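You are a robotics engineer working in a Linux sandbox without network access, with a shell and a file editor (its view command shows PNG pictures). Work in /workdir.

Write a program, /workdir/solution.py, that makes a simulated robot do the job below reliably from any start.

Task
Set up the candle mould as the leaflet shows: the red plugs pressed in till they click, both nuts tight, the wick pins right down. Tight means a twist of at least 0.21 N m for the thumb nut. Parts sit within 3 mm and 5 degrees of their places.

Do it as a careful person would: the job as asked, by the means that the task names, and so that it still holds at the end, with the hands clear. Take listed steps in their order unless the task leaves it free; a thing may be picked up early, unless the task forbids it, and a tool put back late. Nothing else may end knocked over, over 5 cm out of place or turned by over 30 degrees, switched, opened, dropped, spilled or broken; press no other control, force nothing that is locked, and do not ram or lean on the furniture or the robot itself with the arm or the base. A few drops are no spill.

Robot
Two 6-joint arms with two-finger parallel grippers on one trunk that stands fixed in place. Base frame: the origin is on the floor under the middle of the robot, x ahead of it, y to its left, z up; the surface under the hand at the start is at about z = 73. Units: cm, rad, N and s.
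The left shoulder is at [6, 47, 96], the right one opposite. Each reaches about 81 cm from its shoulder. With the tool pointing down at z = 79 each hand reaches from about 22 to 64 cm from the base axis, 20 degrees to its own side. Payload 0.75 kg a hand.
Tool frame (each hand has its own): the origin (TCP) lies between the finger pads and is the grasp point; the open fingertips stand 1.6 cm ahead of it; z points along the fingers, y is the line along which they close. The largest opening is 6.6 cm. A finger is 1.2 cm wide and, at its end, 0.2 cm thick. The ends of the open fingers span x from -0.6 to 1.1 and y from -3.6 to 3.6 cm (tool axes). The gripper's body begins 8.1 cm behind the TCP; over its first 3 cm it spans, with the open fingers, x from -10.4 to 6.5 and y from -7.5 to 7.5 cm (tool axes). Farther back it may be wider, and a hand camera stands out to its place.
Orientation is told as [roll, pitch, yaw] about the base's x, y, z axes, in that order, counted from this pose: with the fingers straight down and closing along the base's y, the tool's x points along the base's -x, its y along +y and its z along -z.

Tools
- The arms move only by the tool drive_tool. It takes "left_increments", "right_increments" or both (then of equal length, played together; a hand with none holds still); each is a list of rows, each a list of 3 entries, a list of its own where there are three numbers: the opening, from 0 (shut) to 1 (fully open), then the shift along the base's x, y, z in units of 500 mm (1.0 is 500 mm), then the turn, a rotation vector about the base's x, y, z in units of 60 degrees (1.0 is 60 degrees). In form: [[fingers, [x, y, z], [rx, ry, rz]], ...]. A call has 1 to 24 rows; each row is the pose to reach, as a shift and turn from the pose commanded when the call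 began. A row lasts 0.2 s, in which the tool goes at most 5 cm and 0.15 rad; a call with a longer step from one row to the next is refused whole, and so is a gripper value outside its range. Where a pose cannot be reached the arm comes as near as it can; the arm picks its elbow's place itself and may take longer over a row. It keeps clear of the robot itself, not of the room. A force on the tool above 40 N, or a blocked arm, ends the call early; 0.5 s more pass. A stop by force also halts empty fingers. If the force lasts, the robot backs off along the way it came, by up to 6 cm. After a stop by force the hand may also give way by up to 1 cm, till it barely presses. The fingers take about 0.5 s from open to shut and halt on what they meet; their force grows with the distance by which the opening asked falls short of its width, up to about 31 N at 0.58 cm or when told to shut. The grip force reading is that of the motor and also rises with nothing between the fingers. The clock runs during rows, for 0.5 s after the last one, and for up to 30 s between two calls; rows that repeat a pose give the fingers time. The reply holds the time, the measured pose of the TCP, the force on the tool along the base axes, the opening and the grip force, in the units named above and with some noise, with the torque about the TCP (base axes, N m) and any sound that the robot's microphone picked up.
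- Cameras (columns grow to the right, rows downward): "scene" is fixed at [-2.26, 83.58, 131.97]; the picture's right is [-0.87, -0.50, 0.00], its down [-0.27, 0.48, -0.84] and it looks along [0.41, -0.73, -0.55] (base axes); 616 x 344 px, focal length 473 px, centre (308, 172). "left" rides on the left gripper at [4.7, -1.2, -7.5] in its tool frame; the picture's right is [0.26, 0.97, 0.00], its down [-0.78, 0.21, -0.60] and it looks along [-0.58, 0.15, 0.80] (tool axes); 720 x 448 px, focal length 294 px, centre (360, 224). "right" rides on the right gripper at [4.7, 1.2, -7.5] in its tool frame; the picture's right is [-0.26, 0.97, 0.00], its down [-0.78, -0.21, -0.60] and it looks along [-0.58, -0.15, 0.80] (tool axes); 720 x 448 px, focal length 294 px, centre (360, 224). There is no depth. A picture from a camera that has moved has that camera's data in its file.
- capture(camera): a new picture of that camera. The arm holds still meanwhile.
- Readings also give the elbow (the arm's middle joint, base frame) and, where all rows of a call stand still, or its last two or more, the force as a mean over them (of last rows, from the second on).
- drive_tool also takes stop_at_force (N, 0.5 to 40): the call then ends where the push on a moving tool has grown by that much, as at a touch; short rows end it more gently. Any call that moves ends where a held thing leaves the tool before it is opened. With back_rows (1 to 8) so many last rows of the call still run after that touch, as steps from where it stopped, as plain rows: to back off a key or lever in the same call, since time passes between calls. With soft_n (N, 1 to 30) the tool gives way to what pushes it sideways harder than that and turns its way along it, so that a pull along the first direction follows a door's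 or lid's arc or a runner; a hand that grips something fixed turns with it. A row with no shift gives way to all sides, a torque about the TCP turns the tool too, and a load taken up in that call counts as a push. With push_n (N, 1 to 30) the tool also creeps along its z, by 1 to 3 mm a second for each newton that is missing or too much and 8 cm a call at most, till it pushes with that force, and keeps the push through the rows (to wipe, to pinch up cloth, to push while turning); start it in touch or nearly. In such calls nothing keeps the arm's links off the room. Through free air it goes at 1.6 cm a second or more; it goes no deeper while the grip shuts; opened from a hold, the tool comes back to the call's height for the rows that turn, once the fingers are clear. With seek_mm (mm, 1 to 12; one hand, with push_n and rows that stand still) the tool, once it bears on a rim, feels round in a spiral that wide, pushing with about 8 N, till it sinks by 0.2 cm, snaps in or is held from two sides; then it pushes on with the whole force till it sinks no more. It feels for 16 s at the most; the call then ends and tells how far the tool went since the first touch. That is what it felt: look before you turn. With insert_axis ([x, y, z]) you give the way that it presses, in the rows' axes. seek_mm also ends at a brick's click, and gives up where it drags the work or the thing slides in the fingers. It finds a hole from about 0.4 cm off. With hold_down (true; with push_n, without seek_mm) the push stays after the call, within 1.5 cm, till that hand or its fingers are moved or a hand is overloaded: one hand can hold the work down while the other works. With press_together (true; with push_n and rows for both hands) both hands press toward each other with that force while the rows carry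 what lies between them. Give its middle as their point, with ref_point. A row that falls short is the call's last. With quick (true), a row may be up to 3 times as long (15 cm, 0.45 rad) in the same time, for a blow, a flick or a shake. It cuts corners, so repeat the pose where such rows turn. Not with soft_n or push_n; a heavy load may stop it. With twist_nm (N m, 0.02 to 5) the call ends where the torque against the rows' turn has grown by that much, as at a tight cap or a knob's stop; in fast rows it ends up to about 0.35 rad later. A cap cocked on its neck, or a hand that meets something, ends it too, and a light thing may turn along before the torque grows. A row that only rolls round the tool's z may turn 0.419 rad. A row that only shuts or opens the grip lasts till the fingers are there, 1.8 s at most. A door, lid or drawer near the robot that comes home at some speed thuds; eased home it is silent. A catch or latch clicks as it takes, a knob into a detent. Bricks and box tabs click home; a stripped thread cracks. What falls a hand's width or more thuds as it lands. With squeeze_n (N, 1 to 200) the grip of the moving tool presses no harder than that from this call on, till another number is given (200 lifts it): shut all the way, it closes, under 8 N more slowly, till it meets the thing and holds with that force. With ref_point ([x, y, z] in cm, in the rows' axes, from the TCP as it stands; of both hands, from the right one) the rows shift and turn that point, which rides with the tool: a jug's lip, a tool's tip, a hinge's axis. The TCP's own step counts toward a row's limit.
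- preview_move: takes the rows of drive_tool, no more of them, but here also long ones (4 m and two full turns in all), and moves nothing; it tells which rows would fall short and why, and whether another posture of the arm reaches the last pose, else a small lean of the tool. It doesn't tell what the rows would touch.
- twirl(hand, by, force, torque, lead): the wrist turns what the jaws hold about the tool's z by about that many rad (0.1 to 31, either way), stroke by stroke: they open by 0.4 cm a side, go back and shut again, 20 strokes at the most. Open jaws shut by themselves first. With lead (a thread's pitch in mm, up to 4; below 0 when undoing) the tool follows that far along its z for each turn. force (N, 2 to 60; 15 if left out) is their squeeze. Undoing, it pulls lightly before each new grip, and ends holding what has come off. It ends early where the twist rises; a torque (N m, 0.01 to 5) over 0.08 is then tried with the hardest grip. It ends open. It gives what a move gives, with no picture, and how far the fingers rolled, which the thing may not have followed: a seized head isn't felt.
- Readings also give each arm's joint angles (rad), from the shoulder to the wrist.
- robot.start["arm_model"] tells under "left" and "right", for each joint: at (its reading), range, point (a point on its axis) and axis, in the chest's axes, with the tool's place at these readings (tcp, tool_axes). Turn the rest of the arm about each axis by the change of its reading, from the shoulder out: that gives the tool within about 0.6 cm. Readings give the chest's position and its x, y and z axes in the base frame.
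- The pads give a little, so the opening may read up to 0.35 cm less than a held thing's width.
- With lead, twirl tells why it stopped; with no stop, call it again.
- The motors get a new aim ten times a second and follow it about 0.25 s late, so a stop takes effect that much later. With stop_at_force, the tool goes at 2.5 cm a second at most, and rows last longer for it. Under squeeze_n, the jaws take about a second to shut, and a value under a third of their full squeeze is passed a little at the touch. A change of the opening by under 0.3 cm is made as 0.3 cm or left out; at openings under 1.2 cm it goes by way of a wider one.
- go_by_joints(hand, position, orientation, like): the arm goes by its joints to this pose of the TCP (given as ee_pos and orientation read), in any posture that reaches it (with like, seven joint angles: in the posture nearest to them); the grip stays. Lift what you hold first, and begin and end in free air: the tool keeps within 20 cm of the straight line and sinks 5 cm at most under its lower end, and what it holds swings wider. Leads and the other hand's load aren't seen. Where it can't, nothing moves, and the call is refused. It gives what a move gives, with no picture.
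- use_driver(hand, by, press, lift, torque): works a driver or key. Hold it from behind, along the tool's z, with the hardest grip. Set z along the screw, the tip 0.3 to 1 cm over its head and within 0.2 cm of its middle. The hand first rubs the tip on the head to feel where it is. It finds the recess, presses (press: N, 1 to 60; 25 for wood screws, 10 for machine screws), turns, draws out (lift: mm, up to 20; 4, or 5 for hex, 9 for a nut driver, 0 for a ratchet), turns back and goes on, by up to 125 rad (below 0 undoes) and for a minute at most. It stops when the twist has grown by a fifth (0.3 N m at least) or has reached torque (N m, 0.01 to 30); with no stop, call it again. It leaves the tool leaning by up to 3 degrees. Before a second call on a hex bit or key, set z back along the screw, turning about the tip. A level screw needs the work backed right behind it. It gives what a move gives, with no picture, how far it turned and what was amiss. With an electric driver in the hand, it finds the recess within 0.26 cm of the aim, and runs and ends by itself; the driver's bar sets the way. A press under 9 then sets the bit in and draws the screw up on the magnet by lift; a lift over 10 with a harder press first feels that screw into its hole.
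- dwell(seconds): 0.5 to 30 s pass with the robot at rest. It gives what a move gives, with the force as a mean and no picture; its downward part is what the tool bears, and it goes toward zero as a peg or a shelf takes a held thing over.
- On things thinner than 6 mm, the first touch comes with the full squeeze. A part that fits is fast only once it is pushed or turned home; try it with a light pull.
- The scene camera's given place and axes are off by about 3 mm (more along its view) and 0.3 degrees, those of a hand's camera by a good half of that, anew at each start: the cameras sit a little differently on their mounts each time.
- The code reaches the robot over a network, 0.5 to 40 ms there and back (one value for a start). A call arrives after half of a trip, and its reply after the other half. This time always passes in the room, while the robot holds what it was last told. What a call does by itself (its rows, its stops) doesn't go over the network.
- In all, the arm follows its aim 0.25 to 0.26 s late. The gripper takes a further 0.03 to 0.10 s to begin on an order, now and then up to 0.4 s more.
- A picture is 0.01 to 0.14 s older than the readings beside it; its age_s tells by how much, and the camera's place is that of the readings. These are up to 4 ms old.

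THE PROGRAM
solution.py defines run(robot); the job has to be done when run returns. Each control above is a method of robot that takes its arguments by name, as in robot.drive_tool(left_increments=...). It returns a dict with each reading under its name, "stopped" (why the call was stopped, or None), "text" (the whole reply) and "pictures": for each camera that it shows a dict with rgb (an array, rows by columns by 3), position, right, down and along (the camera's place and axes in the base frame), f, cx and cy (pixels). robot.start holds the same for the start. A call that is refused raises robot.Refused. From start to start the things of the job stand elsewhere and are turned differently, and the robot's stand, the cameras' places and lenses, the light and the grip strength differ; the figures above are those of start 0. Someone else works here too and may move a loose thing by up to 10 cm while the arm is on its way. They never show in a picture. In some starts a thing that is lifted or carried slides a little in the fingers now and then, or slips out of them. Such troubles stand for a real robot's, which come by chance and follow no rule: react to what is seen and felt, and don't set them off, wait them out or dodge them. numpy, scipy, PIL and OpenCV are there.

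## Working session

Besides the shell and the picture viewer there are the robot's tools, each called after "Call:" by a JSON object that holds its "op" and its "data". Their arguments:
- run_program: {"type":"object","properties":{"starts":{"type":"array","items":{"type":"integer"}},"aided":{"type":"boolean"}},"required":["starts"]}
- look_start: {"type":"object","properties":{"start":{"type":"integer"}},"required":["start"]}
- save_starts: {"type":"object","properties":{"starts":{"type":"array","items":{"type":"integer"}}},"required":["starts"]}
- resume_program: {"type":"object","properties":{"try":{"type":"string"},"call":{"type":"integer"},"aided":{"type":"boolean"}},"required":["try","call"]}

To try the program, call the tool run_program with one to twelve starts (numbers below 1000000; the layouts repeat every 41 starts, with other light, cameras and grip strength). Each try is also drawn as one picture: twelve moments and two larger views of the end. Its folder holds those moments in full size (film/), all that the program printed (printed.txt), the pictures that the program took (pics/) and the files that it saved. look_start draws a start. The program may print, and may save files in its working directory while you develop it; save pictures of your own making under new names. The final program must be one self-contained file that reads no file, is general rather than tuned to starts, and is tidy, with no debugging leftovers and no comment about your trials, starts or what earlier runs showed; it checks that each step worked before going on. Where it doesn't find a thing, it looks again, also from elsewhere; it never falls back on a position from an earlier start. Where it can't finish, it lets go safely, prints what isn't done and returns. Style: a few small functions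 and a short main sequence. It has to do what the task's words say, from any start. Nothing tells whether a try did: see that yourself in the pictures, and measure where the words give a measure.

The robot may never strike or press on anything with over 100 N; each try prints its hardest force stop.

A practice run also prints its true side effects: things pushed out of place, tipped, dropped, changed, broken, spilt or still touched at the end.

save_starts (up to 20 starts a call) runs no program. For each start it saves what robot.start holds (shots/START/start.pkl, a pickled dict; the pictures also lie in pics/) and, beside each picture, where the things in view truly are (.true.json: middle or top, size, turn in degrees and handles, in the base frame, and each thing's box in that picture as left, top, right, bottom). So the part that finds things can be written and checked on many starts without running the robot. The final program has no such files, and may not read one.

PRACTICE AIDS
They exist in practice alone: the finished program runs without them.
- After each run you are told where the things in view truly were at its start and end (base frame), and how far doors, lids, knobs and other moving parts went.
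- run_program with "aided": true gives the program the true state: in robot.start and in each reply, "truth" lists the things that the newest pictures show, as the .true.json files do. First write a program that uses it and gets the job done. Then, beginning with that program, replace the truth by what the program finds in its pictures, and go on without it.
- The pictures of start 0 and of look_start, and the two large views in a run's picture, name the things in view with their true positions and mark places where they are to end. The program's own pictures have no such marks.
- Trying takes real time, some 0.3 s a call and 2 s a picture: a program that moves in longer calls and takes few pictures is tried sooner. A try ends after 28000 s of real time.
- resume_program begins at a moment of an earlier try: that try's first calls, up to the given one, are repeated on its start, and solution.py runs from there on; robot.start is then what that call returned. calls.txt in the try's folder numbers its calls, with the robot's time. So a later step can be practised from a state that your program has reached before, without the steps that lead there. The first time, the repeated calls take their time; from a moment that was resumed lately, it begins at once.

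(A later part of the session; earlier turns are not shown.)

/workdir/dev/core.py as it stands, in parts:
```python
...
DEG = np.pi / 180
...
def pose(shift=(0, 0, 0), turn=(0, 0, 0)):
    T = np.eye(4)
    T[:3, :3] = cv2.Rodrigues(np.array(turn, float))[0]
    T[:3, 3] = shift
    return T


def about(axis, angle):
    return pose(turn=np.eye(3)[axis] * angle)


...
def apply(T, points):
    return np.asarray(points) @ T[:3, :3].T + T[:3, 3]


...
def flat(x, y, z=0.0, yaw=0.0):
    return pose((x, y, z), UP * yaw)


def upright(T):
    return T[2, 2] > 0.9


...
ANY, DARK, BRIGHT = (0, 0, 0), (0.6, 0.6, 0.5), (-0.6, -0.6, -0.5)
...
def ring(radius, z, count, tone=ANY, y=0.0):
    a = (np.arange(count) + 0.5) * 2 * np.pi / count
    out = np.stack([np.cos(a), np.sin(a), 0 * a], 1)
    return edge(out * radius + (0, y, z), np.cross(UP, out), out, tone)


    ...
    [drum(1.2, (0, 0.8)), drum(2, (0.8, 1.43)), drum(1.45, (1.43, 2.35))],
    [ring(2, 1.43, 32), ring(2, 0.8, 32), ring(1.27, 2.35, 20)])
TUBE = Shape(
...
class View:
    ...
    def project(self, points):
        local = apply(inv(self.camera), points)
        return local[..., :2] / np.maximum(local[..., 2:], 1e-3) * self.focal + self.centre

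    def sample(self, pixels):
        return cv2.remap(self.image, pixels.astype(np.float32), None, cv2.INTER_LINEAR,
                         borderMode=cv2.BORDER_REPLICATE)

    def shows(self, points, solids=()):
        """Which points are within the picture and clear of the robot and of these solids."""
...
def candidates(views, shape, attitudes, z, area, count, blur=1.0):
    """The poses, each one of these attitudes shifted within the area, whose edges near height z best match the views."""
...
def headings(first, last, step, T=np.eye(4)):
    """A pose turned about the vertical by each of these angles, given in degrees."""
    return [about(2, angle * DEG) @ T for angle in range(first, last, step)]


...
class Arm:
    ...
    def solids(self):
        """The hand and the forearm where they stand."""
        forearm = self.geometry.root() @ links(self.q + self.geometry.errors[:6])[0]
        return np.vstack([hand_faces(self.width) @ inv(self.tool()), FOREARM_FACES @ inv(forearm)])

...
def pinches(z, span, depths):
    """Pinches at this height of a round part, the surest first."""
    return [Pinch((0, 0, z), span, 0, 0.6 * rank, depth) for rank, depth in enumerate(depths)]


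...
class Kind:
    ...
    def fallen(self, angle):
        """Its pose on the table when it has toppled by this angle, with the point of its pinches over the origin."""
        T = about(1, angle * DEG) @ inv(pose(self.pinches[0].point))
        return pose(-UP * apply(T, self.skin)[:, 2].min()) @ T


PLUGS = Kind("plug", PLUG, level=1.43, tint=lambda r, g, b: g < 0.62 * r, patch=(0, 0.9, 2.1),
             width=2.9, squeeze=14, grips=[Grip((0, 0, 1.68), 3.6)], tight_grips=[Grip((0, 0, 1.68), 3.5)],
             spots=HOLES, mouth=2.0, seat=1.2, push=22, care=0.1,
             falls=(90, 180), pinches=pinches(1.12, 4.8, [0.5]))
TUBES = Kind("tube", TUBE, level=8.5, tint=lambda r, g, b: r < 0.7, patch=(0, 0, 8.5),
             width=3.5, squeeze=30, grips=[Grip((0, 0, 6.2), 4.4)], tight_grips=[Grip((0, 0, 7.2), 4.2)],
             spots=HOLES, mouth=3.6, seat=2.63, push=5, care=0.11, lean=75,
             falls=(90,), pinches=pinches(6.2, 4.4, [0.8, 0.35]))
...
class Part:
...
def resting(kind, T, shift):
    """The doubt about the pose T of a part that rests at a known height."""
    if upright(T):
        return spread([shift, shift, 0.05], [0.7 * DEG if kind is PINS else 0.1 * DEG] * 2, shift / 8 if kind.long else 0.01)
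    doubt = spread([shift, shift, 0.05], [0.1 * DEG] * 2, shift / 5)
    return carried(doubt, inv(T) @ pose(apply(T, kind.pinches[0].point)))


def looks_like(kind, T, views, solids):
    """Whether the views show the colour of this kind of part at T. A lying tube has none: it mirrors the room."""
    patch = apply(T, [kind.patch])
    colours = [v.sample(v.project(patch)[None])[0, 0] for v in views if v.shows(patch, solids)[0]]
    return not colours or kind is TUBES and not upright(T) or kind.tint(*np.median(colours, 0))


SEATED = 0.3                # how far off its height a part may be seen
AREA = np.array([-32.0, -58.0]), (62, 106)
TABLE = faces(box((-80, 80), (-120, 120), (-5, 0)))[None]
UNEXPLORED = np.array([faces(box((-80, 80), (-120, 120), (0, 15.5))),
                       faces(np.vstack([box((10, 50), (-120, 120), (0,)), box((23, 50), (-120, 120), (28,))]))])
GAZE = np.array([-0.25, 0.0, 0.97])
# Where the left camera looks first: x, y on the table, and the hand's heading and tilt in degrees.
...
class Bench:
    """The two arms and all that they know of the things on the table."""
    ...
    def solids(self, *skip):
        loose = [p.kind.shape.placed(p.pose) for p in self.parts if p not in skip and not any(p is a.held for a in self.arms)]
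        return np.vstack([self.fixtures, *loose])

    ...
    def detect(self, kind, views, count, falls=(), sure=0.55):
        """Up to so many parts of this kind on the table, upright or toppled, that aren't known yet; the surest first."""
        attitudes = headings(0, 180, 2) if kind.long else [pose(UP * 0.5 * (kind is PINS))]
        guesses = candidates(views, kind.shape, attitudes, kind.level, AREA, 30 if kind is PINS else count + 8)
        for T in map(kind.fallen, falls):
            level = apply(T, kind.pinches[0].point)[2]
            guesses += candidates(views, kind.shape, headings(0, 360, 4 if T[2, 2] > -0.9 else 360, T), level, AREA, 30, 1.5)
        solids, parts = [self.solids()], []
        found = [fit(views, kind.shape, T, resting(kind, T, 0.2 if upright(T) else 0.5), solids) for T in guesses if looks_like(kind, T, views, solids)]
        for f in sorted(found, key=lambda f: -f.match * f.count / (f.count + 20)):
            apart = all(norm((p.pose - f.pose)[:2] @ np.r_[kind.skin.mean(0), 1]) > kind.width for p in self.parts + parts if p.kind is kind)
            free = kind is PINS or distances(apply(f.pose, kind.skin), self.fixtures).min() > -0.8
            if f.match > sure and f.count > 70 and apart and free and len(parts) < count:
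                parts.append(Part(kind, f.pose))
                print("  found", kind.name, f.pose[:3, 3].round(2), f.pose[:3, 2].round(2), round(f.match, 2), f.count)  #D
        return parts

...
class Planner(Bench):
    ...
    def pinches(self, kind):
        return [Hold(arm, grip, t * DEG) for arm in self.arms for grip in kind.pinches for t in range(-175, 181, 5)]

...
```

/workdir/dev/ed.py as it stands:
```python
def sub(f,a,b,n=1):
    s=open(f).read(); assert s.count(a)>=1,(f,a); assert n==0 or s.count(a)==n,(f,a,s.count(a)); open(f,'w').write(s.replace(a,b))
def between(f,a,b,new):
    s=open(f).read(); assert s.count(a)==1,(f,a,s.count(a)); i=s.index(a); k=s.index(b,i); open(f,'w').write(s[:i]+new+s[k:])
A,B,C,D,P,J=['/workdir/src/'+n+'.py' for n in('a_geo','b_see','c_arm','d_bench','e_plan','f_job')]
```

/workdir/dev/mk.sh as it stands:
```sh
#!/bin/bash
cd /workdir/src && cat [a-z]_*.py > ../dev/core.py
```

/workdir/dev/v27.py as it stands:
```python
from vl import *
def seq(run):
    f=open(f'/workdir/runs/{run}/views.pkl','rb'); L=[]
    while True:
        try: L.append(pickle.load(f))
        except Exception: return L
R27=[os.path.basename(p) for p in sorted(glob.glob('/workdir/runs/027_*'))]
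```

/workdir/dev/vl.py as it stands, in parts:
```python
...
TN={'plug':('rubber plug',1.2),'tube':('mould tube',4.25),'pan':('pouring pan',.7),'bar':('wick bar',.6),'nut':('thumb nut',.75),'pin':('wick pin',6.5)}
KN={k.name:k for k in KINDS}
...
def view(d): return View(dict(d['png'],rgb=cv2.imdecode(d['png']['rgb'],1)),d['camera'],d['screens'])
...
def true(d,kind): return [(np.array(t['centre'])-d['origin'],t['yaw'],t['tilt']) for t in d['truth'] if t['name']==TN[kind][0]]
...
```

View /workdir/v/a.png

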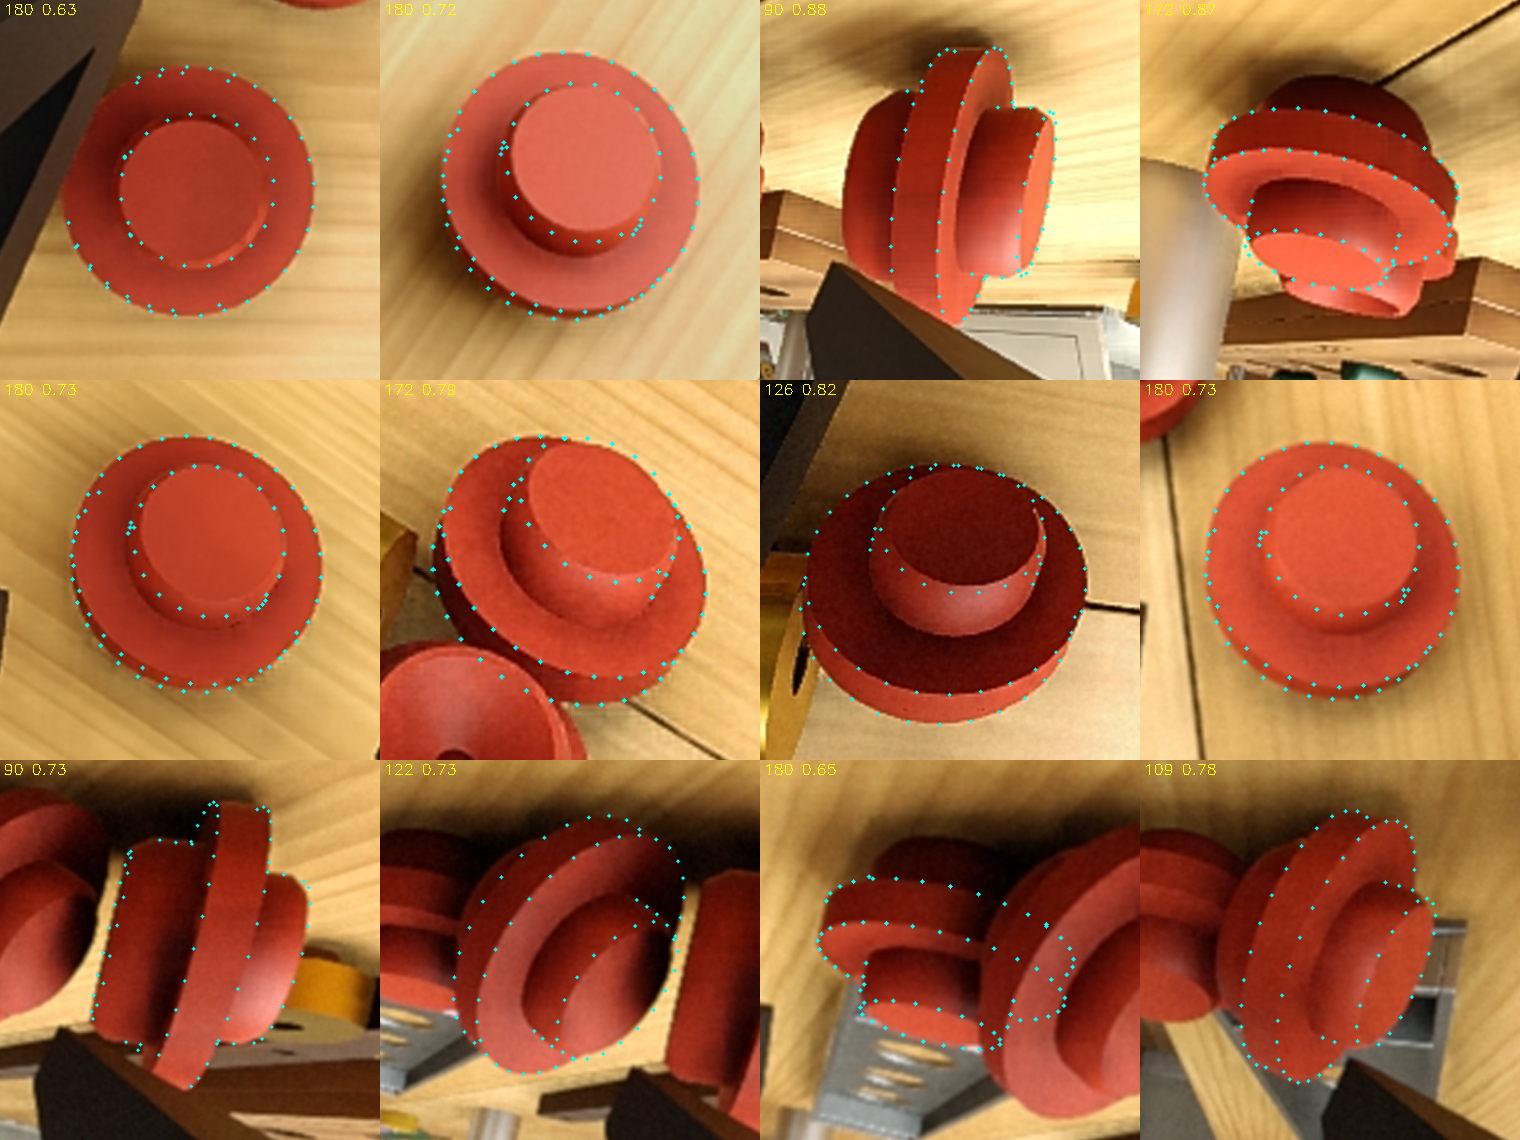

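```bash
cd /workdir/dev; cat > t25.py <<'E'
from v27 import *
import collections
res=collections.defaultdict(list)
for r in R27:
    for d in seq(r)[::2]:
        v=None
        for c,yaw,tilt in true(d,'plug'):
            dist=norm(c-d['camera'][:3,3])
            if 25<dist<50 and c[2]<1.3 and (tilt<2 or tilt>178):
                v=v or view(d); 
                if not v.shows(c[None]+UP*1,[solids(d,'plug')]).all(): continue
                el=np.arcsin((d['camera'][2,3]-c[2])/dist)/DEG
                T=pose(c)@about(1,tilt*DEG)@pose((0,0,-1.2)); T=pose(c-UP*1.2)
                f=fit([v],PLUG,T,resting(PLUGS,T,.2),[solids(d,'plug')])
                if f.match<.6: continue
                ringp=apply(f.pose,ring(.8,2,8)[:,:3]); wall=np.median(v.sample(v.project(ringp)[None])[0,:,0])
                res[tilt>90,int(el//10)].append([v.sample(v.project(apply(f.pose,[(0,0,z)]))[None])[0,0,0]/wall for z in (.9,1.1,1.3,1.5,1.7)])
for k in sorted(res): a=np.array(res[k]); print(k,len(a),np.percentile(a,5,0),np.median(a,0),np.percentile(a,95,0))
E
python t25.py
```

```text
(False, 0) 1 [0.93 0.91 0.7  0.75 0.83] [0.93 0.91 0.7  0.75 0.83] [0.93 0.91 0.7  0.75 0.83]
(False, 1) 4 [0.89 0.78 0.62 0.68 0.79] [0.89 0.91 0.66 0.72 0.8 ] [0.9  1.   0.85 0.91 0.96]
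(False, 2) 7 [0.51 0.59 0.65 0.72 0.84] [0.64 0.69 0.76 0.83 0.97] [0.88 0.84 0.93 1.01 1.1 ]
(False, 3) 11 [0.62 0.67 0.7  0.86 0.75] [0.66 0.71 0.82 0.93 0.86] [0.77 0.84 0.91 1.03 1.08]
(False, 4) 53 [0.6  0.74 0.76 0.35 0.25] [0.79 0.98 0.91 0.56 0.38] [0.99 1.15 0.98 0.88 0.72]
(False, 5) 59 [0.92 0.79 0.6  0.34 0.24] [1.06 0.99 0.75 0.54 0.45] [1.16 1.09 0.92 0.75 0.64]
(False, 6) 70 [0.71 0.62 0.52 0.43 0.37] [0.95 0.81 0.64 0.54 0.52] [1.08 0.95 0.83 0.73 0.66]
(False, 7) 76 [0.53 0.47 0.43 0.38 0.36] [0.68 0.6  0.55 0.52 0.52] [0.88 0.77 0.69 0.64 0.63]
(False, 8) 24 [0.45 0.44 0.44 0.44 0.45] [0.53 0.52 0.52 0.51 0.51] [0.59 0.59 0.58 0.57 0.57]
(True, 2) 1 [0.7  0.54 0.57 0.65 0.83] [0.7  0.54 0.57 0.65 0.83] [0.7  0.54 0.57 0.65 0.83]
(True, 3) 1 [2.18 2.01 1.74 1.41 1.17] [2.18 2.01 1.74 1.41 1.17] [2.18 2.01 1.74 1.41 1.17]
(True, 4) 6 [0.38 0.51 0.73 0.95 1.  ] [0.54 0.72 0.95 1.01 1.03] [1.13 1.38 1.78 1.75 1.53]
(True, 5) 10 [0.73 0.95 0.99 0.99 1.  ] [0.92 0.99 1.   1.   1.  ] [1.   1.   1.01 1.01 1.01]
(True, 6) 12 [1.   1.   1.   0.99 0.99] [1. 1. 1. 1. 1.] [1.01 1.01 1.01 1.02 1.02]
(True, 7) 32 [0.99 0.99 0.99 0.99 0.99] [1. 1. 1. 1. 1.] [1.01 1.01 1.01 1.01 1.01]
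(True, 8) 2 [1. 1. 1. 1. 1.] [1. 1. 1. 1. 1.] [1.   1.   1.   1.01 1.01]
```

```bash
cd /workdir/dev; cat > e1.py <<'E'
from ed import *
sub(A,'''    [ring(2, 1.43, 32), ring(2, 0.8, 32), ring(1.27, 2.35, 20)])''','''    [ring(2, 1.43, 32), ring(2, 0.8, 32), ring(1.27, 2.35, 20), ring(1.05, 0, 20)],
    [(0, 1.2, 0.2, 0.75, ANY), (0, 1.45, 1.5, 2.15, ANY)])''')
between(D,'def looks_like','SEATED = ','''def looks_like(kind, T, views, solids):
    """Whether the views show the colour of this kind of part at T.

    A lying tube has none: it mirrors the room. A plug that shows its dark hole isn't upside down."""
    points = apply(T, [kind.patch, (0, 0, 0.65)])
    colours = [v.sample(v.project(points)[None])[0] for v in views if v.shows(points[:1], solids)[0]]
    if not colours or kind is TUBES and not upright(T):
        return True
    patch, hole = np.median(colours, 0)
    return kind.tint(*patch) and not (kind is PLUGS and T[2, 2] < -0.9 and hole[0] < 0.8 * patch[0])


''')
sub(D,'falls=(90, 180), pinches=pinches(1.12','falls=(90, 123, 180), pinches=pinches(1.12')
sub(D,'if f.match > sure and f.count > 70 and apart and free and len(parts) < count:','if f.match > sure and f.count > 70 and apart and free and len(parts) < count and looks_like(kind, f.pose, views, solids):')
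E
python e1.py; bash mk.sh; cat > t26.py <<'E'
from v27 import *
import sys,time,io,contextlib
def episodes(r):
    S=seq(r); ep=[]
    for i,d in enumerate(S):
        if 'search' in d['why']:
            ep.append(d)
            if i+1==len(S) or 'search' not in S[i+1]['why']: yield ep; ep=[]
def bench(d):
    b=Bench.__new__(Bench); b.arms=[]; b.fixtures=d['fixtures']; b.parts=[Part(KN[k],P,h) for k,P,h,held in d['parts'] if not held]; return b
def unknown(ep,name):
    d=ep[-1]; T={}
    for e in ep:
        for c,y,t in true(e,name): T[tuple(np.rint(c/2))]=(c,y,t)
    known=[apply(P,(0,0,TN[name][1])) for k,P,h,held in d['parts'] if k==name and not held]
    return [x for x in T.values() if all(norm(x[0]-k)>1.2 for k in known)]
if __name__=='__main__':
  for r in R27[int(sys.argv[2])::2]:
    for ep in episodes(r):
        for name in sys.argv[1].split(','):
            U=unknown(ep,name)
            if not U or sum(k==name for k,*_ in ep[-1]['parts'])==len(KN[name].spots): continue
            b=bench(ep[-1]); k=KN[name]; t=time.time(); V=[view(d) for d in ep]; s=io.StringIO()
            with contextlib.redirect_stdout(s): P=b.detect(k,V,len(U)+1,k.falls,.5)
            info=[l.split()[-2:] for l in s.getvalue().strip().split('\n')]; out=[]
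            for p,i in zip(P,info):
                c=apply(p.pose,(0,0,TN[name][1])); u=min(U,key=lambda u:norm(u[0]-c)); tilt=np.arccos(np.clip(p.pose[2,2],-1,1))/DEG
                out.append(f"{'ok ' if norm(u[0]-c)<.6 and (abs(u[2]-tilt)<12 or name=='tube' and abs(180-u[2]-tilt)<12) else 'BAD'} {norm(u[0]-c):.1f} {tilt:.0f}/{u[2]} {i[0]} {i[1]}")
            print(r[4:],ep[0]['n'],len(ep),name,[(u[0].round().astype(int).tolist(),u[2]) for u in U],' | '.join(out),f'{time.time()-t:.0f}s',flush=True)
E
(python t26.py plug 0 > o0.txt & python t26.py plug 1 > o1.txt; wait); cat o0.txt o1.txt
```

```text
start0 68 3 plug [([8, 16, 1], 0)] ok  0.1 0/0 0.85 125 7s
start0 87 3 plug [([-20, 21, 1], 0)] ok  0.0 0/0 0.91 234 7s
start0 105 3 plug [([-15, 19, 1], 180)] ok  0.1 180/180 0.87 204 | BAD 7.2 180/180 0.62 111 7s
start0 287 6 plug [([-12, -4, 2], 90)] BAD 0.2 123/90 0.54 447 9s
start0 322 3 plug [([-12, 0, 1], 15), ([-13, -3, 2], 124)] ok  0.1 123/124 0.86 216 | BAD 0.2 0/15 0.75 245 | BAD 11.4 123/124 0.57 98 7s
start0 344 6 plug [([-20, 18, 2], 90), ([-13, -3, 2], 124)] BAD 0.2 123/90 0.63 447 | ok  0.3 123/124 0.65 245 | BAD 11.1 180/124 0.61 95 10s
start0 365 3 plug [([-20, 18, 2], 90), ([-12, 0, 1], 15), ([-13, -3, 2], 124)] ok  0.1 123/124 0.89 222 | BAD 0.2 0/15 0.77 235 | BAD 9.1 123/124 0.55 135 | BAD 0.9 0/90 0.55 75 7s
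start0 376 3 plug [([-20, 18, 2], 90), ([-12, 0, 1], 15), ([-13, -3, 2], 124)] ok  0.1 123/124 0.89 222 | BAD 0.2 0/15 0.81 235 | ok  0.1 90/90 0.92 71 7s
start0 387 3 plug [([-20, 18, 2], 90), ([-12, 0, 1], 15), ([-13, -3, 2], 124)] ok  0.1 123/124 0.9 222 | BAD 0.2 0/15 0.76 235 | BAD 0.9 0/90 0.55 75 8s
start10 69 6 plug [([-11, 23, 2], 125)] BAD 34.5 180/125 0.53 99 10s
start10 97 3 plug [([-11, 24, 2], 127), ([-7, 27, 1], 0)] ok  0.0 0/0 0.85 233 | BAD 11.8 123/127 0.6 119 | BAD 0.6 180/127 0.52 204 8s
start10 116 3 plug [([-20, 28, 1], 0), ([-11, 24, 2], 127)] ok  0.1 0/0 0.84 174 | BAD 34.8 180/127 0.63 129 | BAD 0.6 180/127 0.59 202 8s
start10 135 3 plug [([-11, 24, 2], 127)] BAD 13.5 180/127 0.56 71 6s
start10 157 6 plug [([-10, 27, 1], 172)] ok  0.1 180/172 0.76 448 | BAD 16.2 180/172 0.53 145 11s
start10 185 6 plug [([-10, 27, 1], 172)] BAD 44.7 180/172 0.53 172 9s
start10 214 6 plug [([-10, 27, 1], 172)] BAD 1.1 90/172 0.59 71 | BAD 35.3 180/172 0.52 140 8s
start10 242 3 plug [([-10, 27, 1], 172)] BAD 44.7 123/172 0.58 78 7s
start10 260 6 plug [([-10, 27, 1], 172)] BAD 1.2 123/172 0.51 73 9s
start10 288 6 plug [([-10, 27, 1], 172)]  8s
start10 319 3 plug [([-11, 27, 2], 126), ([-12, 15, 1], 180)] ok  0.0 180/180 0.84 233 | ok  0.2 123/126 0.87 147 | BAD 4.5 180/180 0.52 221 7s
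start10 341 6 plug [([-7, 22, 2], 90), ([-11, 28, 2], 122)] ok  0.1 123/122 0.9 411 | ok  0.2 90/90 0.52 466 8s
start14 71 3 plug [([-14, 23, 1], 0)] ok  0.0 0/0 0.84 235 | BAD 10.7 180/0 0.51 137 7s
start14 90 3 plug [([-9, 13, 1], 0)] ok  0.1 0/0 0.8 172 6s
start14 108 3 plug [([-14, 29, 1], 0)] ok  0.1 0/0 0.88 248 | BAD 33.8 180/0 0.58 90 6s
start14 278 3 plug [([-18, 1, 1], 180)] ok  0.0 180/180 0.89 234 | BAD 8.2 180/180 0.54 224 7s
start14 300 3 plug [([-17, -7, 1], 180)] ok  0.0 180/180 0.87 234 | BAD 5.5 180/180 0.58 209 6s
start14 323 6 plug [([-15, 21, 2], 90)] BAD 29.1 180/90 0.53 210 8s
start14 365 3 plug [([-14, 20, 2], 125)] ok  0.1 123/125 0.87 215 | BAD 6.9 180/125 0.54 194 6s
start14 399 3 plug [([-16, 16, 2], 122), ([-16, 20, 1], 180)] ok  0.1 123/122 0.94 218 | ok  0.1 180/180 0.86 235 | BAD 22.9 123/122 0.54 144 7s
start14 423 6 plug [([-16, 16, 2], 122), ([-19, -1, 2], 90)] BAD 9.9 180/90 0.52 438 | BAD 1.0 180/122 0.53 280 | BAD 19.3 180/90 0.53 134 8s
start19 68 3 plug [([-14, 19, 1], 0)] ok  0.1 0/0 0.87 234 | BAD 23.9 180/0 0.55 89 7s
start19 86 3 plug [([-7, 25, 1], 0)] ok  0.0 0/0 0.86 236 | BAD 13.4 90/0 0.58 167 7s
start19 105 3 plug [([-14, 26, 1], 0)] ok  0.1 0/0 0.89 236 | BAD 18.2 180/0 0.52 151 8s
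start19 291 6 plug [([-16, -26, 2], 90)] BAD 48.8 90/90 0.53 78 9s
start19 332 3 plug [([-17, -22, 1], 180), ([-16, -33, 2], 125)] ok  0.1 123/125 0.89 209 | ok  0.0 180/180 0.86 232 | BAD 31.7 90/180 0.5 126 7s
start19 356 6 plug [([-12, 17, 2], 90), ([-16, -33, 2], 125)] BAD 0.3 123/90 0.53 447 | BAD 21.9 180/125 0.6 82 | BAD 21.7 180/125 0.51 139 11s
start19 390 3 plug [([-9, 19, 1], 0), ([-16, -33, 2], 125)] ok  0.0 0/0 0.9 234 | BAD 11.4 180/0 0.51 204 | BAD 9.6 180/0 0.51 185 6s
start19 413 3 plug [([-9, 19, 1], 0), ([-16, -33, 2], 125)] ok  0.2 123/125 0.91 79 | BAD 10.1 180/0 0.61 89 | BAD 0.7 123/0 0.56 86 6s
start19 439 3 plug [([-9, 19, 1], 0), ([-4, -33, 2], 90), ([-17, -32, 1], 180)] ok  0.1 180/180 0.84 77 | BAD 0.2 123/90 0.56 212 | BAD 1.1 123/0 0.6 83 | BAD 23.6 180/180 0.57 73 6s
start26 74 3 plug [([3, 19, 1], 0)] ok  0.0 0/0 0.89 215 6s
start26 92 6 plug [([-18, 29, 1], 172)] ok  0.3 180/172 0.67 189 9s
start26 120 3 plug [([-16, 28, 2], 21), ([-19, 29, 1], 180)] ok  0.1 180/180 0.82 241 | BAD 0.3 0/21 0.64 235 | BAD 22.7 180/21 0.67 82 7s
start26 140 3 plug [([-16, 28, 2], 21)]  6s
start26 158 3 plug [([-16, 28, 2], 21)]  6s
start26 180 3 plug [([-16, 28, 2], 21)]  6s
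start26 200 3 plug [([-16, 28, 2], 21)] BAD 31.1 180/21 0.52 74 6s
start26 220 3 plug [([-16, 28, 2], 21)] BAD 38.0 180/21 0.51 72 6s
start26 239 3 plug [([-16, 28, 2], 21)] BAD 0.7 123/21 0.7 77 6s
start26 257 3 plug [([-16, 28, 2], 21)]  6s
start26 281 6 plug [([-16, 28, 2], 21), ([-14, 10, 2], 90)] BAD 0.3 0/21 0.58 215 | BAD 29.1 180/90 0.56 137 | BAD 19.4 180/21 0.51 214 8s
start26 315 6 plug [([-16, 28, 2], 21), ([-14, 10, 2], 90)] BAD 0.3 0/21 0.6 229 | BAD 0.2 123/90 0.55 109 7s
start26 356 3 plug [([-16, 28, 2], 21), ([-13, 4, 2], 90)] BAD 4.9 180/90 0.53 204 | BAD 20.8 123/90 0.53 149 | BAD 22.5 180/90 0.52 100 6s
start26 378 3 plug [([-16, 28, 2], 21), ([-12, 3, 2], 125)] ok  0.1 123/125 0.9 156 | BAD 4.0 180/125 0.54 213 | BAD 0.3 0/21 0.6 79 6s
start7 68 3 plug [([-17, 9, 1], 0)] ok  0.0 0/0 0.91 239 | BAD 28.1 180/0 0.59 74 6s
start7 87 3 plug [([-14, 28, 1], 0)] ok  0.0 0/0 0.89 237 | BAD 28.4 123/0 0.67 79 6s
start7 105 3 plug [([13, 33, 1], 0)] ok  0.1 0/0 0.91 222 | BAD 27.3 90/0 0.57 156 6s
start7 294 6 plug [([-14, 6, 2], 90)] BAD 29.8 180/90 0.56 128 8s
start7 329 3 plug [([-18, 6, 1], 180), ([-13, 5, 2], 125)] ok  0.1 123/125 0.93 214 | ok  0.0 180/180 0.89 235 | BAD 20.4 123/125 0.5 142 6s
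start7 356 3 plug [([-13, 4, 2], 125)] ok  0.1 123/125 0.77 214 | BAD 18.0 180/125 0.5 140 6s
start7 383 6 plug [([-12, -20, 2], 90), ([-12, 5, 1], 180)] ok  0.1 180/180 0.93 127 | BAD 7.2 180/180 0.53 116 | BAD 12.8 90/180 0.5 72 7s
start7 418 3 plug [([-9, -21, 1], 0), ([-12, -20, 2], 125)] ok  0.1 123/125 0.9 214 | ok  0.0 0/0 0.77 233 | BAD 18.9 180/125 0.58 73 5s
start7 428 3 plug [([-9, -21, 1], 0), ([-12, -20, 2], 125)] ok  0.1 123/125 0.91 211 | ok  0.0 0/0 0.82 235 6s
start1 72 3 plug [([-2, 28, 1], 0)] ok  0.0 0/0 0.87 234 6s
start1 94 3 plug [([-14, 27, 1], 0)] ok  0.0 0/0 0.92 103 7s
start1 115 3 plug [([-18, 21, 1], 0)] ok  0.1 0/0 0.89 240 | BAD 11.7 180/0 0.52 166 7s
start1 250 3 plug [([-10, 18, 1], 172)] ok  0.2 180/172 0.83 228 | BAD 11.9 180/172 0.54 150 8s
start1 272 6 plug [([-7, 22, 2], 90)] ok  0.0 90/90 0.95 444 | BAD 34.5 180/90 0.57 215 9s
start1 305 3 plug [([-7, 22, 2], 90), ([-18, 24, 1], 180)] ok  0.0 90/90 0.91 248 | ok  0.0 180/180 0.89 237 | BAD 28.3 180/90 0.5 100 7s
start1 331 3 plug [([-7, 22, 2], 90)] ok  0.2 90/90 0.63 145 | BAD 31.0 180/90 0.52 101 7s
start1 354 3 plug [([-4, 20, 1], 180), ([-5, 24, 1], 180)] ok  0.0 180/180 0.91 236 | ok  0.1 180/180 0.87 231 | BAD 17.7 180/180 0.65 76 7s
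start1 376 3 plug [([-4, 20, 1], 180), ([-15, 18, 2], 90)] ok  0.0 180/180 0.92 216 | BAD 16.6 123/180 0.55 139 7s
start12 70 3 plug [([-3, 21, 1], 0)] ok  0.0 0/0 0.86 234 7s
start12 88 3 plug [([-12, 24, 1], 180)] ok  0.0 180/180 0.9 198 | BAD 22.4 180/180 0.53 117 7s
start12 106 3 plug [([-18, 30, 1], 0)] ok  0.1 0/0 0.87 247 8s
start12 287 6 plug [([-19, 9, 2], 90)] BAD 0.2 123/90 0.56 428 | BAD 25.0 180/90 0.53 204 10s
start12 321 3 plug [([-19, 10, 2], 123), ([-21, 7, 1], 180)] ok  0.1 123/123 0.92 217 | ok  0.1 180/180 0.8 233 | BAD 24.4 180/180 0.54 140 7s
start12 345 6 plug [([-17, 11, 2], 90), ([-20, 10, 2], 122)] BAD 29.3 180/122 0.5 175 10s
start12 380 3 plug [([-15, 9, 2], 122), ([-20, 5, 2], 109), ([-23, 4, 1], 172)] ok  0.1 123/122 0.81 229 | ok  0.2 180/172 0.67 231 | BAD 0.2 123/109 0.6 212 | BAD 22.2 180/109 0.56 126 7s
start12 392 3 plug [([-15, 9, 2], 122), ([-20, 5, 2], 109), ([-23, 4, 1], 172)] ok  0.2 180/172 0.71 230 | BAD 1.6 90/109 0.59 225 | BAD 26.8 180/172 0.61 74 | BAD 1.0 0/122 0.52 230 7s
start16 70 6 plug [([-18, 5, 1], 15)] BAD 4.0 123/15 0.7 73 9s
start16 101 3 plug [([-18, 5, 1], 15), ([-5, 27, 1], 0)] ok  0.0 0/0 0.86 239 | BAD 0.5 123/15 0.72 118 7s
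start16 122 3 plug [([-14, 28, 1], 0), ([-18, 5, 1], 15)] ok  0.1 0/0 0.82 235 | BAD 0.3 0/15 0.62 103 | BAD 4.0 180/15 0.54 73 7s
start16 143 3 plug [([-18, 5, 1], 15)]  7s
start16 162 3 plug [([-18, 5, 1], 15)] BAD 29.3 180/15 0.58 90 | BAD 27.7 123/15 0.58 71 6s
start16 201 3 plug [([-18, 5, 1], 15)] BAD 1.5 123/15 0.51 84 6s
start16 219 3 plug [([-18, 5, 1], 15)] BAD 4.6 180/15 0.51 72 6s
start16 237 6 plug [([-18, 5, 1], 15)]  7s
start16 272 3 plug [([-18, 5, 1], 15), ([-15, 15, 2], 90)] ok  0.0 90/90 0.9 241 | BAD 0.2 0/15 0.69 177 6s
start16 304 3 plug [([-15, 16, 2], 20), ([-18, 14, 1], 180)] ok  0.1 180/180 0.76 233 | BAD 0.3 0/20 0.72 235 7s
start16 328 3 plug [([-15, 16, 2], 20)]  6s
start16 352 6 plug [([-15, 16, 2], 18), ([-15, -28, 2], 90)] BAD 0.2 123/90 0.51 436 7s
start16 385 3 plug [([-15, 16, 2], 18), ([-10, -23, 1], 167), ([-15, -26, 1], 180)] ok  0.1 180/180 0.91 236 | BAD 0.2 180/167 0.76 219 | BAD 14.7 90/167 0.53 195 | BAD 5.7 123/180 0.53 197 6s
start16 406 3 plug [([-15, 16, 2], 18), ([-10, -23, 1], 167), ([-19, -28, 2], 87)] BAD 0.2 180/167 0.76 200 | BAD 5.4 123/87 0.52 214 | BAD 8.9 90/18 0.56 76 | BAD 14.0 180/167 0.52 74 6s
start2 71 3 plug [([-13, 13, 1], 0)] ok  0.1 0/0 0.86 247 6s
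start2 91 3 plug [([-10, 27, 1], 0)] ok  0.1 0/0 0.89 236 | BAD 21.6 180/0 0.62 103 7s
start2 110 3 plug [([-17, 27, 1], 0)] ok  0.1 0/0 0.9 235 | BAD 20.6 180/0 0.59 131 7s
start2 249 3 plug [([-17, 19, 1], 180)] ok  0.0 180/180 0.88 237 | BAD 38.5 180/180 0.61 119 7s
start2 271 3 plug [([-11, 12, 2], 90)] ok  0.0 90/90 0.89 235 | BAD 29.6 180/90 0.57 82 8s
start2 301 3 plug [([-11, 12, 2], 90), ([-14, 16, 1], 0)] ok  0.1 0/0 0.85 247 | BAD 31.2 180/90 0.56 123 | BAD 10.5 180/90 0.5 168 7s
start2 336 6 plug [([-11, 11, 2], 122)]  9s
start2 369 6 plug [([-11, 11, 2], 122), ([-17, 13, 2], 90)] ok  0.1 123/122 0.94 438 | BAD 0.1 123/90 0.51 445 | BAD 29.6 180/122 0.52 202 10s
start6 71 3 plug [([-19, 27, 1], 0)] ok  0.1 0/0 0.87 132 | BAD 20.3 180/0 0.52 126 7s
start6 103 3 plug [([-22, 13, 1], 172), ([-10, 31, 1], 0)] ok  0.0 0/0 0.88 234 | ok  0.3 180/172 0.71 112 | BAD 5.8 180/172 0.55 135 6s
start6 255 6 plug [([-11, 16, 2], 90), ([-22, 13, 1], 172)] ok  0.2 180/172 0.66 168 | BAD 0.2 123/90 0.6 435 | BAD 26.0 180/90 0.55 198 8s
start6 298 3 plug [([-10, 18, 1], 0), ([-10, 14, 1], 0)] ok  0.0 0/0 0.88 236 | ok  0.0 0/0 0.81 209 | BAD 12.2 180/0 0.53 95 7s
start6 350 3 plug [([-22, 13, 1], 180), ([-10, 14, 1], 0)] ok  0.1 180/180 0.86 230 | ok  0.0 0/0 0.83 232 | BAD 29.3 180/180 0.56 152 6s
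start9 70 3 plug [([-2, 20, 1], 0)] ok  0.1 0/0 0.9 203 | BAD 65.7 123/0 0.55 72 6s
start9 88 3 plug [([-18, 20, 1], 0)] ok  0.0 0/0 0.87 244 7s
start9 98 3 plug [([-10, 27, 1], 0)] ok  0.1 0/0 0.86 203 | BAD 16.7 180/0 0.55 130 6s
start9 262 6 plug [([-12, 20, 2], 90)]  8s
```

```bash
cd /workdir/dev; cat > t27.py <<'E'
from t26 import *
name=sys.argv[1]; k=KN[name]
for r in R27:
    for ep in episodes(r):
        U=[u for u in unknown(ep,name) if 85<u[2]<95]
        if not U or len(ep)<6: continue
        b=bench(ep[-1]); V=[view(d) for d in ep[:3]]; sol=[b.solids()]; c=U[0][0]; F=k.fallen(90); level=apply(F,k.pinches[0].point)[2]
        fs=[(h,fit(V,k.shape,T,resting(k,T,.5),sol)) for h in range(0,360,10) for T in [flat(*c[:2],0,h*DEG)@F]]
        h,f=max(fs,key=lambda x:x[1].match); hb=np.arctan2(f.pose[1,2],f.pose[0,2])/DEG
        line=f'{r} {ep[0]["n"]} best {f.match:.2f} {f.count} h {hb:.0f} basin {[x[0] for x in fs if x[1].match>f.match-.06]}'
        for blur in (1.5,2.5):
          for lv in (level,level+1):
            C=candidates(V,k.shape,headings(0,360,4,F),lv,AREA,30,blur); i=int(np.argmin([norm(apply(T,k.pinches[0].point)[:2]-c[:2]) for T in C])); T=C[i]
            line+=f' | #{i} d {norm(apply(T,k.pinches[0].point)[:2]-c[:2]):.1f} h {np.arctan2(T[1,2],T[0,2])/DEG:.0f}'
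        print(line,flush=True)
E
python t27.py plug; python t27.py nut
```

```text
027_start0 287 best 0.89 236 h -150 basin [180, 190, 200, 210, 220, 230] | #28 d 6.4 h -8 | #1 d 0.2 h -148 | #24 d 3.0 h 176 | #22 d 0.4 h -148
027_start0 344 best 0.92 232 h 90 basin [70, 80, 90, 100, 110] | #5 d 0.3 h -96 | #14 d 5.1 h 0 | #24 d 0.4 h -104 | #11 d 5.1 h 0
027_start1 272 best 0.95 240 h -120 basin [220, 230, 240, 250, 260] | #0 d 0.1 h -120 | #0 d 0.2 h -120 | #27 d 0.1 h -120 | #28 d 0.2 h -120
027_start10 341 best 0.92 237 h -150 basin [190, 200, 210, 220, 230] | #4 d 0.7 h 0 | #0 d 0.3 h -148 | #5 d 0.9 h 0 | #11 d 0.1 h -148
027_start12 287 best 0.90 237 h -150 basin [190, 200, 210, 220, 230] | #9 d 5.5 h -176 | #2 d 0.1 h -148 | #28 d 1.6 h -148 | #13 d 0.3 h -148
027_start12 345 best 0.90 236 h -149 basin [190, 200, 210, 220, 230] | #10 d 0.7 h 44 | #1 d 0.2 h -148 | #5 d 0.7 h 44 | #0 d 1.7 h 32
027_start14 323 best 0.97 240 h 178 basin [160, 170, 180, 190] | #4 d 0.5 h 16 | #9 d 0.4 h 180 | #13 d 0.5 h 16 | #14 d 1.6 h 0
027_start14 423 best 0.92 226 h 89 basin [80, 90, 100, 110] | #28 d 6.1 h -160 | #15 d 3.9 h 12 | #13 d 6.6 h -172 | #8 d 3.8 h 12
027_start16 352 best 0.91 236 h 90 basin [70, 80, 90, 100, 110] | #1 d 6.3 h -84 | #10 d 5.4 h 92 | #22 d 5.9 h 0 | #6 d 5.2 h 92
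027_start19 291 best 0.89 243 h 90 basin [80, 90, 100, 110] | #22 d 7.8 h -124 | #0 d 7.8 h 56 | #19 d 7.8 h -124 | #0 d 7.8 h 56
027_start19 356 best 0.96 246 h -122 basin [210, 220, 230, 240, 250, 260, 270] | #7 d 5.6 h -88 | #6 d 0.2 h -120 | #3 d 5.8 h -176 | #5 d 5.0 h 180
027_start2 369 best 0.98 242 h -89 basin [260, 270, 280, 290] | #28 d 0.0 h -92 | #1 d 5.4 h -148 | #13 d 4.5 h -160 | #0 d 5.4 h -148
027_start26 281 best 0.94 242 h -90 basin [250, 260, 270, 280, 290] | #8 d 5.1 h 176 | #6 d 3.8 h 0 | #24 d 2.5 h 76 | #0 d 3.8 h 0
027_start26 315 best 0.96 70 h -90 basin [250, 260, 270, 280, 290] | #0 d 5.8 h -8 | #24 d 4.0 h 4 | #12 d 5.1 h 84 | #10 d 4.1 h 0
027_start6 255 best 0.96 232 h 90 basin [70, 80, 90, 100] | #9 d 0.1 h 88 | #2 d 6.2 h 0 | #9 d 6.2 h 28 | #1 d 6.1 h 0
027_start7 294 best 0.93 236 h -120 basin [220, 230, 240, 250, 260] | #8 d 0.1 h -120 | #0 d 0.2 h -120 | #15 d 3.5 h 84 | #17 d 0.2 h -120
027_start7 383 best 0.90 239 h 150 basin [130, 140, 150, 160, 170] | #17 d 1.0 h -40 | #20 d 5.8 h 0 | #21 d 1.0 h -40 | #8 d 4.7 h 180
027_start9 262 best 0.95 235 h -150 basin [190, 200, 210, 220, 230] | #15 d 0.6 h 4 | #0 d 0.4 h -148 | #16 d 1.5 h -148 | #3 d 0.4 h -148
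027_start10 157 best 0.82 209 h 90 basin [70, 80, 90, 100, 110] | #3 d 8.3 h -28 | #23 d 3.8 h -116 | #1 d 8.3 h -16 | #26 d 3.8 h 64
027_start10 185 best 0.00 0 h 0 basin [0, 10, 20, 30, 40, 50, 60, 70, 80, 90, 100, 110, 120, 130, 140, 150, 160, 170, 180, 190, 200, 210, 220, 230, 240, 250, 260, 270, 280, 290, 300, 310, 320, 330, 340, 350] | #29 d 28.0 h -176 | #25 d 28.5 h 176 | #24 d 17.2 h 88 | #29 d 16.3 h -96
027_start10 214 best 0.86 81 h 91 basin [70, 80, 90, 100, 110, 350] | #28 d 4.1 h -152 | #27 d 2.9 h -160 | #22 d 6.2 h -88 | #15 d 6.8 h 92
027_start10 260 best 0.89 81 h 86 basin [70, 80, 90, 100] | #26 d 4.0 h -148 | #20 d 3.0 h -160 | #17 d 6.8 h 180 | #27 d 2.9 h -160
027_start10 288 best 0.87 46 h 56 basin [50, 60, 100] | #17 d 4.0 h -152 | #21 d 2.9 h -160 | #24 d 4.0 h -152 | #14 d 4.7 h -96
027_start10 341 best 0.80 234 h 95 basin [80, 90, 100, 110, 120] | #9 d 3.2 h 176 | #25 d 3.2 h 172 | #11 d 3.4 h 180 | #12 d 3.2 h 4
027_start26 315 best 0.86 238 h 30 basin [10, 20, 30, 40, 50, 60] | #19 d 5.9 h 64 | #18 d 5.8 h 64 | #13 d 7.0 h 164 | #1 d 6.5 h 4
```

```bash
cd /workdir/dev; sed -i 's/if not U or sum/if name!="plug": U=[u for u in U if u[0][2]>-1 and norm(u[0][:2]-ep[0]["camera"][:2,3])<45]\n            if not U or sum/' t26.py; (python t26.py pin,tube 0 > o0.txt & python t26.py pin,tube 1 > o1.txt; wait); cat o0.txt o1.txt | awk '($4=="pin" && $2<275) || ($4=="tube" && $2<190)' | cut -c1-230
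```

```text
start0 171 3 tube [([-5, -34, 4], 0)] ok  0.0 0/0 0.88 291 | BAD 18.9 90/0 0.54 102 8s
start0 192 6 pin [([-5, -19, 0], 87)] ok  0.1 87/87 0.85 93 | BAD 23.0 87/87 0.57 166 9s
start0 223 3 pin [([8, -13, 0], 87)] ok  0.1 87/87 0.9 114 4s
start0 242 3 pin [([8, -26, 7], 1)] ok  0.0 0/1 0.83 81 4s
start0 262 3 pin [([8, -30, 7], 2)] ok  0.2 1/2 0.89 82 4s
start10 185 6 tube [([11, -21, 2], 90)] BAD 30.2 90/90 0.61 74 | BAD 33.7 90/90 0.51 86 5s
start10 214 6 pin [([7, 7, 0], 87)] ok  0.1 87/87 0.68 182 | BAD 1.7 87/87 0.59 184 5s
start10 242 3 pin [([11, -12, 0], 87)] ok  0.1 87/87 0.86 89 6s
start10 260 6 pin [([4, -5, 2], 85)] BAD 11.0 87/85 0.62 88 7s
start14 147 3 tube [([21, -46, 2], 90)] ok  0.1 90/90 0.84 148 | BAD 37.3 90/90 0.54 126 6s
start14 165 6 pin [([6, -11, 6], 19)] BAD 16.7 87/19 0.56 111 6s
start14 194 6 pin [([6, -11, 6], 19), ([6, 0, 2], 77)] BAD 11.7 87/77 0.56 93 | BAD 10.1 87/77 0.54 101 6s
start14 223 6 pin [([6, -11, 6], 19), ([6, 0, 2], 77), ([-8, -6, 2], 98)] BAD 7.7 87/98 0.56 104 6s
start14 252 3 pin [([6, -12, 6], 19), ([6, 0, 2], 77), ([-8, -6, 2], 98), ([11, -18, 0], 87)] ok  0.0 87/87 0.72 82 5s
start19 161 3 tube [([-7, -32, 2], 90)] ok  0.1 90/90 0.73 120 | BAD 41.6 0/90 0.62 85 5s
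start19 181 6 pin [([10, -16, 0], 87)] BAD 3.0 87/87 0.68 77 7s
start19 213 3 pin [([10, -16, 0], 87), ([9, -10, 0], 87)] ok  0.1 87/87 0.94 132 | BAD 1.7 87/87 0.75 115 | BAD 1.8 87/87 0.67 105 8s
start19 231 6 pin [([10, -16, 0], 87), ([4, -45, 0], 87)] ok  0.1 87/87 0.94 122 | BAD 17.0 87/87 0.71 99 7s
start19 260 6 pin [([10, -15, 1], 92)] BAD 15.8 87/92 0.77 91 8s
start26 180 3 tube [([21, -40, 2], 90)] ok  0.2 90/90 0.89 144 7s
start26 200 3 pin [([7, -5, 0], 87)] ok  0.1 87/87 0.91 128 7s
start26 220 3 pin [([9, -6, 0], 87), ([6, -4, 0], 87)] ok  0.1 87/87 0.91 134 | ok  0.0 87/87 0.77 113 7s
start26 239 3 pin [([6, -1, 0], 87), ([5, -4, 0], 87), ([9, -10, 0], 87)] ok  0.1 87/87 0.91 112 | ok  0.1 87/87 0.82 111 | BAD 5.2 87/87 0.53 99 7s
start26 257 3 pin [([6, -1, 0], 87), ([4, -4, 0], 87), ([8, -8, 0], 87)] ok  0.1 87/87 0.91 86 | ok  0.2 87/87 0.72 96 5s
start7 154 3 tube [([12, -52, 2], 90)] ok  0.1 90/90 0.84 166 | BAD 38.6 90/90 0.51 102 6s
start7 173 6 pin [([5, -14, 6], 19)] BAD 13.2 87/19 0.58 108 8s
start7 203 6 pin [([5, -14, 6], 19), ([9, -16, 0], 87)]  9s
start7 233 6 pin [([5, -14, 6], 18), ([9, -16, 0], 87), ([11, -13, 0], 87)] BAD 21.6 87/87 0.65 77 | BAD 21.8 87/87 0.59 103 | BAD 10.9 87/87 0.57 111 | BAD 16.3 87/87 0.51 81 9s
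start7 262 6 pin [([5, -14, 6], 18), ([9, -16, 0], 87), ([7, -14, 1], 93)] BAD 22.3 87/93 0.66 81 7s
start1 135 3 tube [([-9, -26, 2], 90), ([-18, -26, 4], 0)] ok  0.1 90/90 0.75 143 | BAD 13.4 90/90 0.59 119 7s
start1 153 3 pin [([8, -7, 0], 87)] ok  0.1 87/87 0.97 127 6s
start1 171 6 pin [([6, -6, 0], 87), ([7, -8, 1], 90)] BAD 3.8 87/87 0.67 160 | BAD 11.4 87/87 0.53 111 5s
start1 200 3 pin [([6, -6, 0], 87), ([7, -8, 1], 90), ([5, 2, 2], 90)] BAD 4.0 87/87 0.68 77 | BAD 4.7 87/90 0.56 93 5s
start1 218 6 pin [([6, -6, 0], 87), ([7, -8, 1], 90), ([5, 2, 2], 90), ([6, -6, 2], 80)] BAD 4.9 87/90 0.57 93 7s
start1 250 3 pin [([6, -6, 0], 87), ([7, -8, 1], 90), ([5, 2, 2], 90), ([6, -6, 2], 80)]  6s
start1 272 6 pin [([6, -6, 0], 87), ([7, -8, 1], 90), ([5, 2, 2], 90), ([6, -6, 2], 80)] BAD 27.5 87/90 0.54 157 5s
start12 196 3 pin [([9, -10, 0], 87)] ok  0.0 87/87 0.88 109 4s
start12 214 3 pin [([12, -6, 0], 87)] ok  0.1 87/87 0.81 103 | BAD 16.4 87/87 0.64 78 4s
start12 233 6 pin [([10, -5, 0], 87), ([11, -17, 0], 87)] ok  0.1 87/87 0.68 135 | BAD 6.1 87/87 0.71 78 | BAD 5.1 87/87 0.7 82 5s
start12 263 3 pin [([10, -5, 0], 87), ([11, -17, 0], 87), ([13, -22, 0], 87)] ok  0.0 87/87 0.86 100 5s
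start16 70 6 tube [([0, -42, 4], 0)]  9s
start16 162 3 tube [([0, -42, 4], 0), ([-18, -37, 2], 90)] ok  0.1 90/90 0.91 86 | ok  0.1 0/0 0.74 280 | BAD 27.2 90/0 0.67 82 6s
start16 201 3 pin [([4, 0, 2], 103), ([8, -9, 6], 18)] BAD 1.5 87/103 0.7 91 6s
start16 219 3 pin [([4, 0, 2], 103), ([7, -9, 6], 18), ([1, -17, 0], 87)] ok  0.0 87/87 0.85 114 | BAD 10.5 87/103 0.61 82 | BAD 9.6 87/103 0.6 77 | BAD 10.9 87/103 0.53 86 6s
start16 237 6 pin [([4, 0, 2], 103), ([7, -9, 6], 19), ([8, -11, 6], 155)] BAD 8.2 87/19 0.58 133 | BAD 9.5 87/103 0.6 79 | BAD 12.8 87/103 0.58 87 7s
start16 272 3 pin [([4, 0, 2], 103), ([7, -9, 6], 19), ([8, -11, 6], 155)]  6s
start2 129 3 tube [([-6, -37, 2], 90)] ok  0.0 90/90 0.81 129 | BAD 22.5 90/90 0.64 93 7s
start2 147 6 pin [([6, -8, 6], 19)] BAD 29.0 87/19 0.53 147 8s
start2 176 3 pin [([6, -8, 6], 19), ([5, -6, 0], 87)] ok  0.1 87/87 0.72 114 | BAD 3.1 87/87 0.67 91 | BAD 5.0 87/87 0.59 106 7s
start2 194 6 pin [([6, -8, 6], 19), ([2, -12, 2], 86)]  8s
start2 223 3 pin [([6, -8, 6], 19), ([2, -12, 2], 86), ([13, -19, 0], 87)] ok  0.0 87/87 0.91 131 7s
start2 249 3 pin [([6, -8, 6], 19), ([2, -12, 2], 86)]  6s
start2 271 3 pin [([6, -8, 6], 19), ([2, -12, 2], 86)]  7s
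start6 140 3 tube [([-7, -33, 2], 90)] ok  0.1 90/90 0.94 108 | BAD 18.8 90/90 0.54 97 7s
start6 159 3 pin [([5, -9, 0], 87)] ok  0.0 87/87 0.79 123 6s
start6 177 6 pin [([3, -15, 2], 81)] BAD 15.8 87/81 0.72 75 | BAD 30.6 87/81 0.62 100 7s
start6 205 3 pin [([3, -15, 2], 81), ([10, -4, 0], 87)] ok  0.0 87/87 0.85 117 | BAD 3.0 87/81 0.58 74 7s
start6 223 6 pin [([3, -15, 2], 81), ([6, -13, 2], 74)] BAD 24.4 87/74 0.59 80 8s
start6 255 6 pin [([3, -15, 2], 81), ([6, -13, 2], 74)] BAD 41.2 87/74 0.56 141 9s
start9 154 3 tube [([10, -39, 2], 90)] ok  0.1 90/90 0.89 187 | BAD 25.1 90/90 0.71 94 7s
start9 175 3 pin [([5, -2, 0], 87)] ok  0.1 87/87 0.89 122 | BAD 7.8 87/87 0.62 76 7s
start9 197 3 pin [([9, -12, 0], 87)] BAD 10.9 87/87 0.56 80 6s
start9 218 3 pin [([9, -12, 0], 87), ([8, -26, 7], 2)] ok  0.0 87/87 0.92 126 | BAD 1.7 87/87 0.73 111 | ok  0.1 0/2 0.72 81 7s
start9 237 3 pin [([8, -26, 7], 2), ([12, -21, 0], 87)] ok  0.2 87/87 0.83 84 | ok  0.1 0/2 0.77 77 | BAD 1.1 87/87 0.65 81 6s
```

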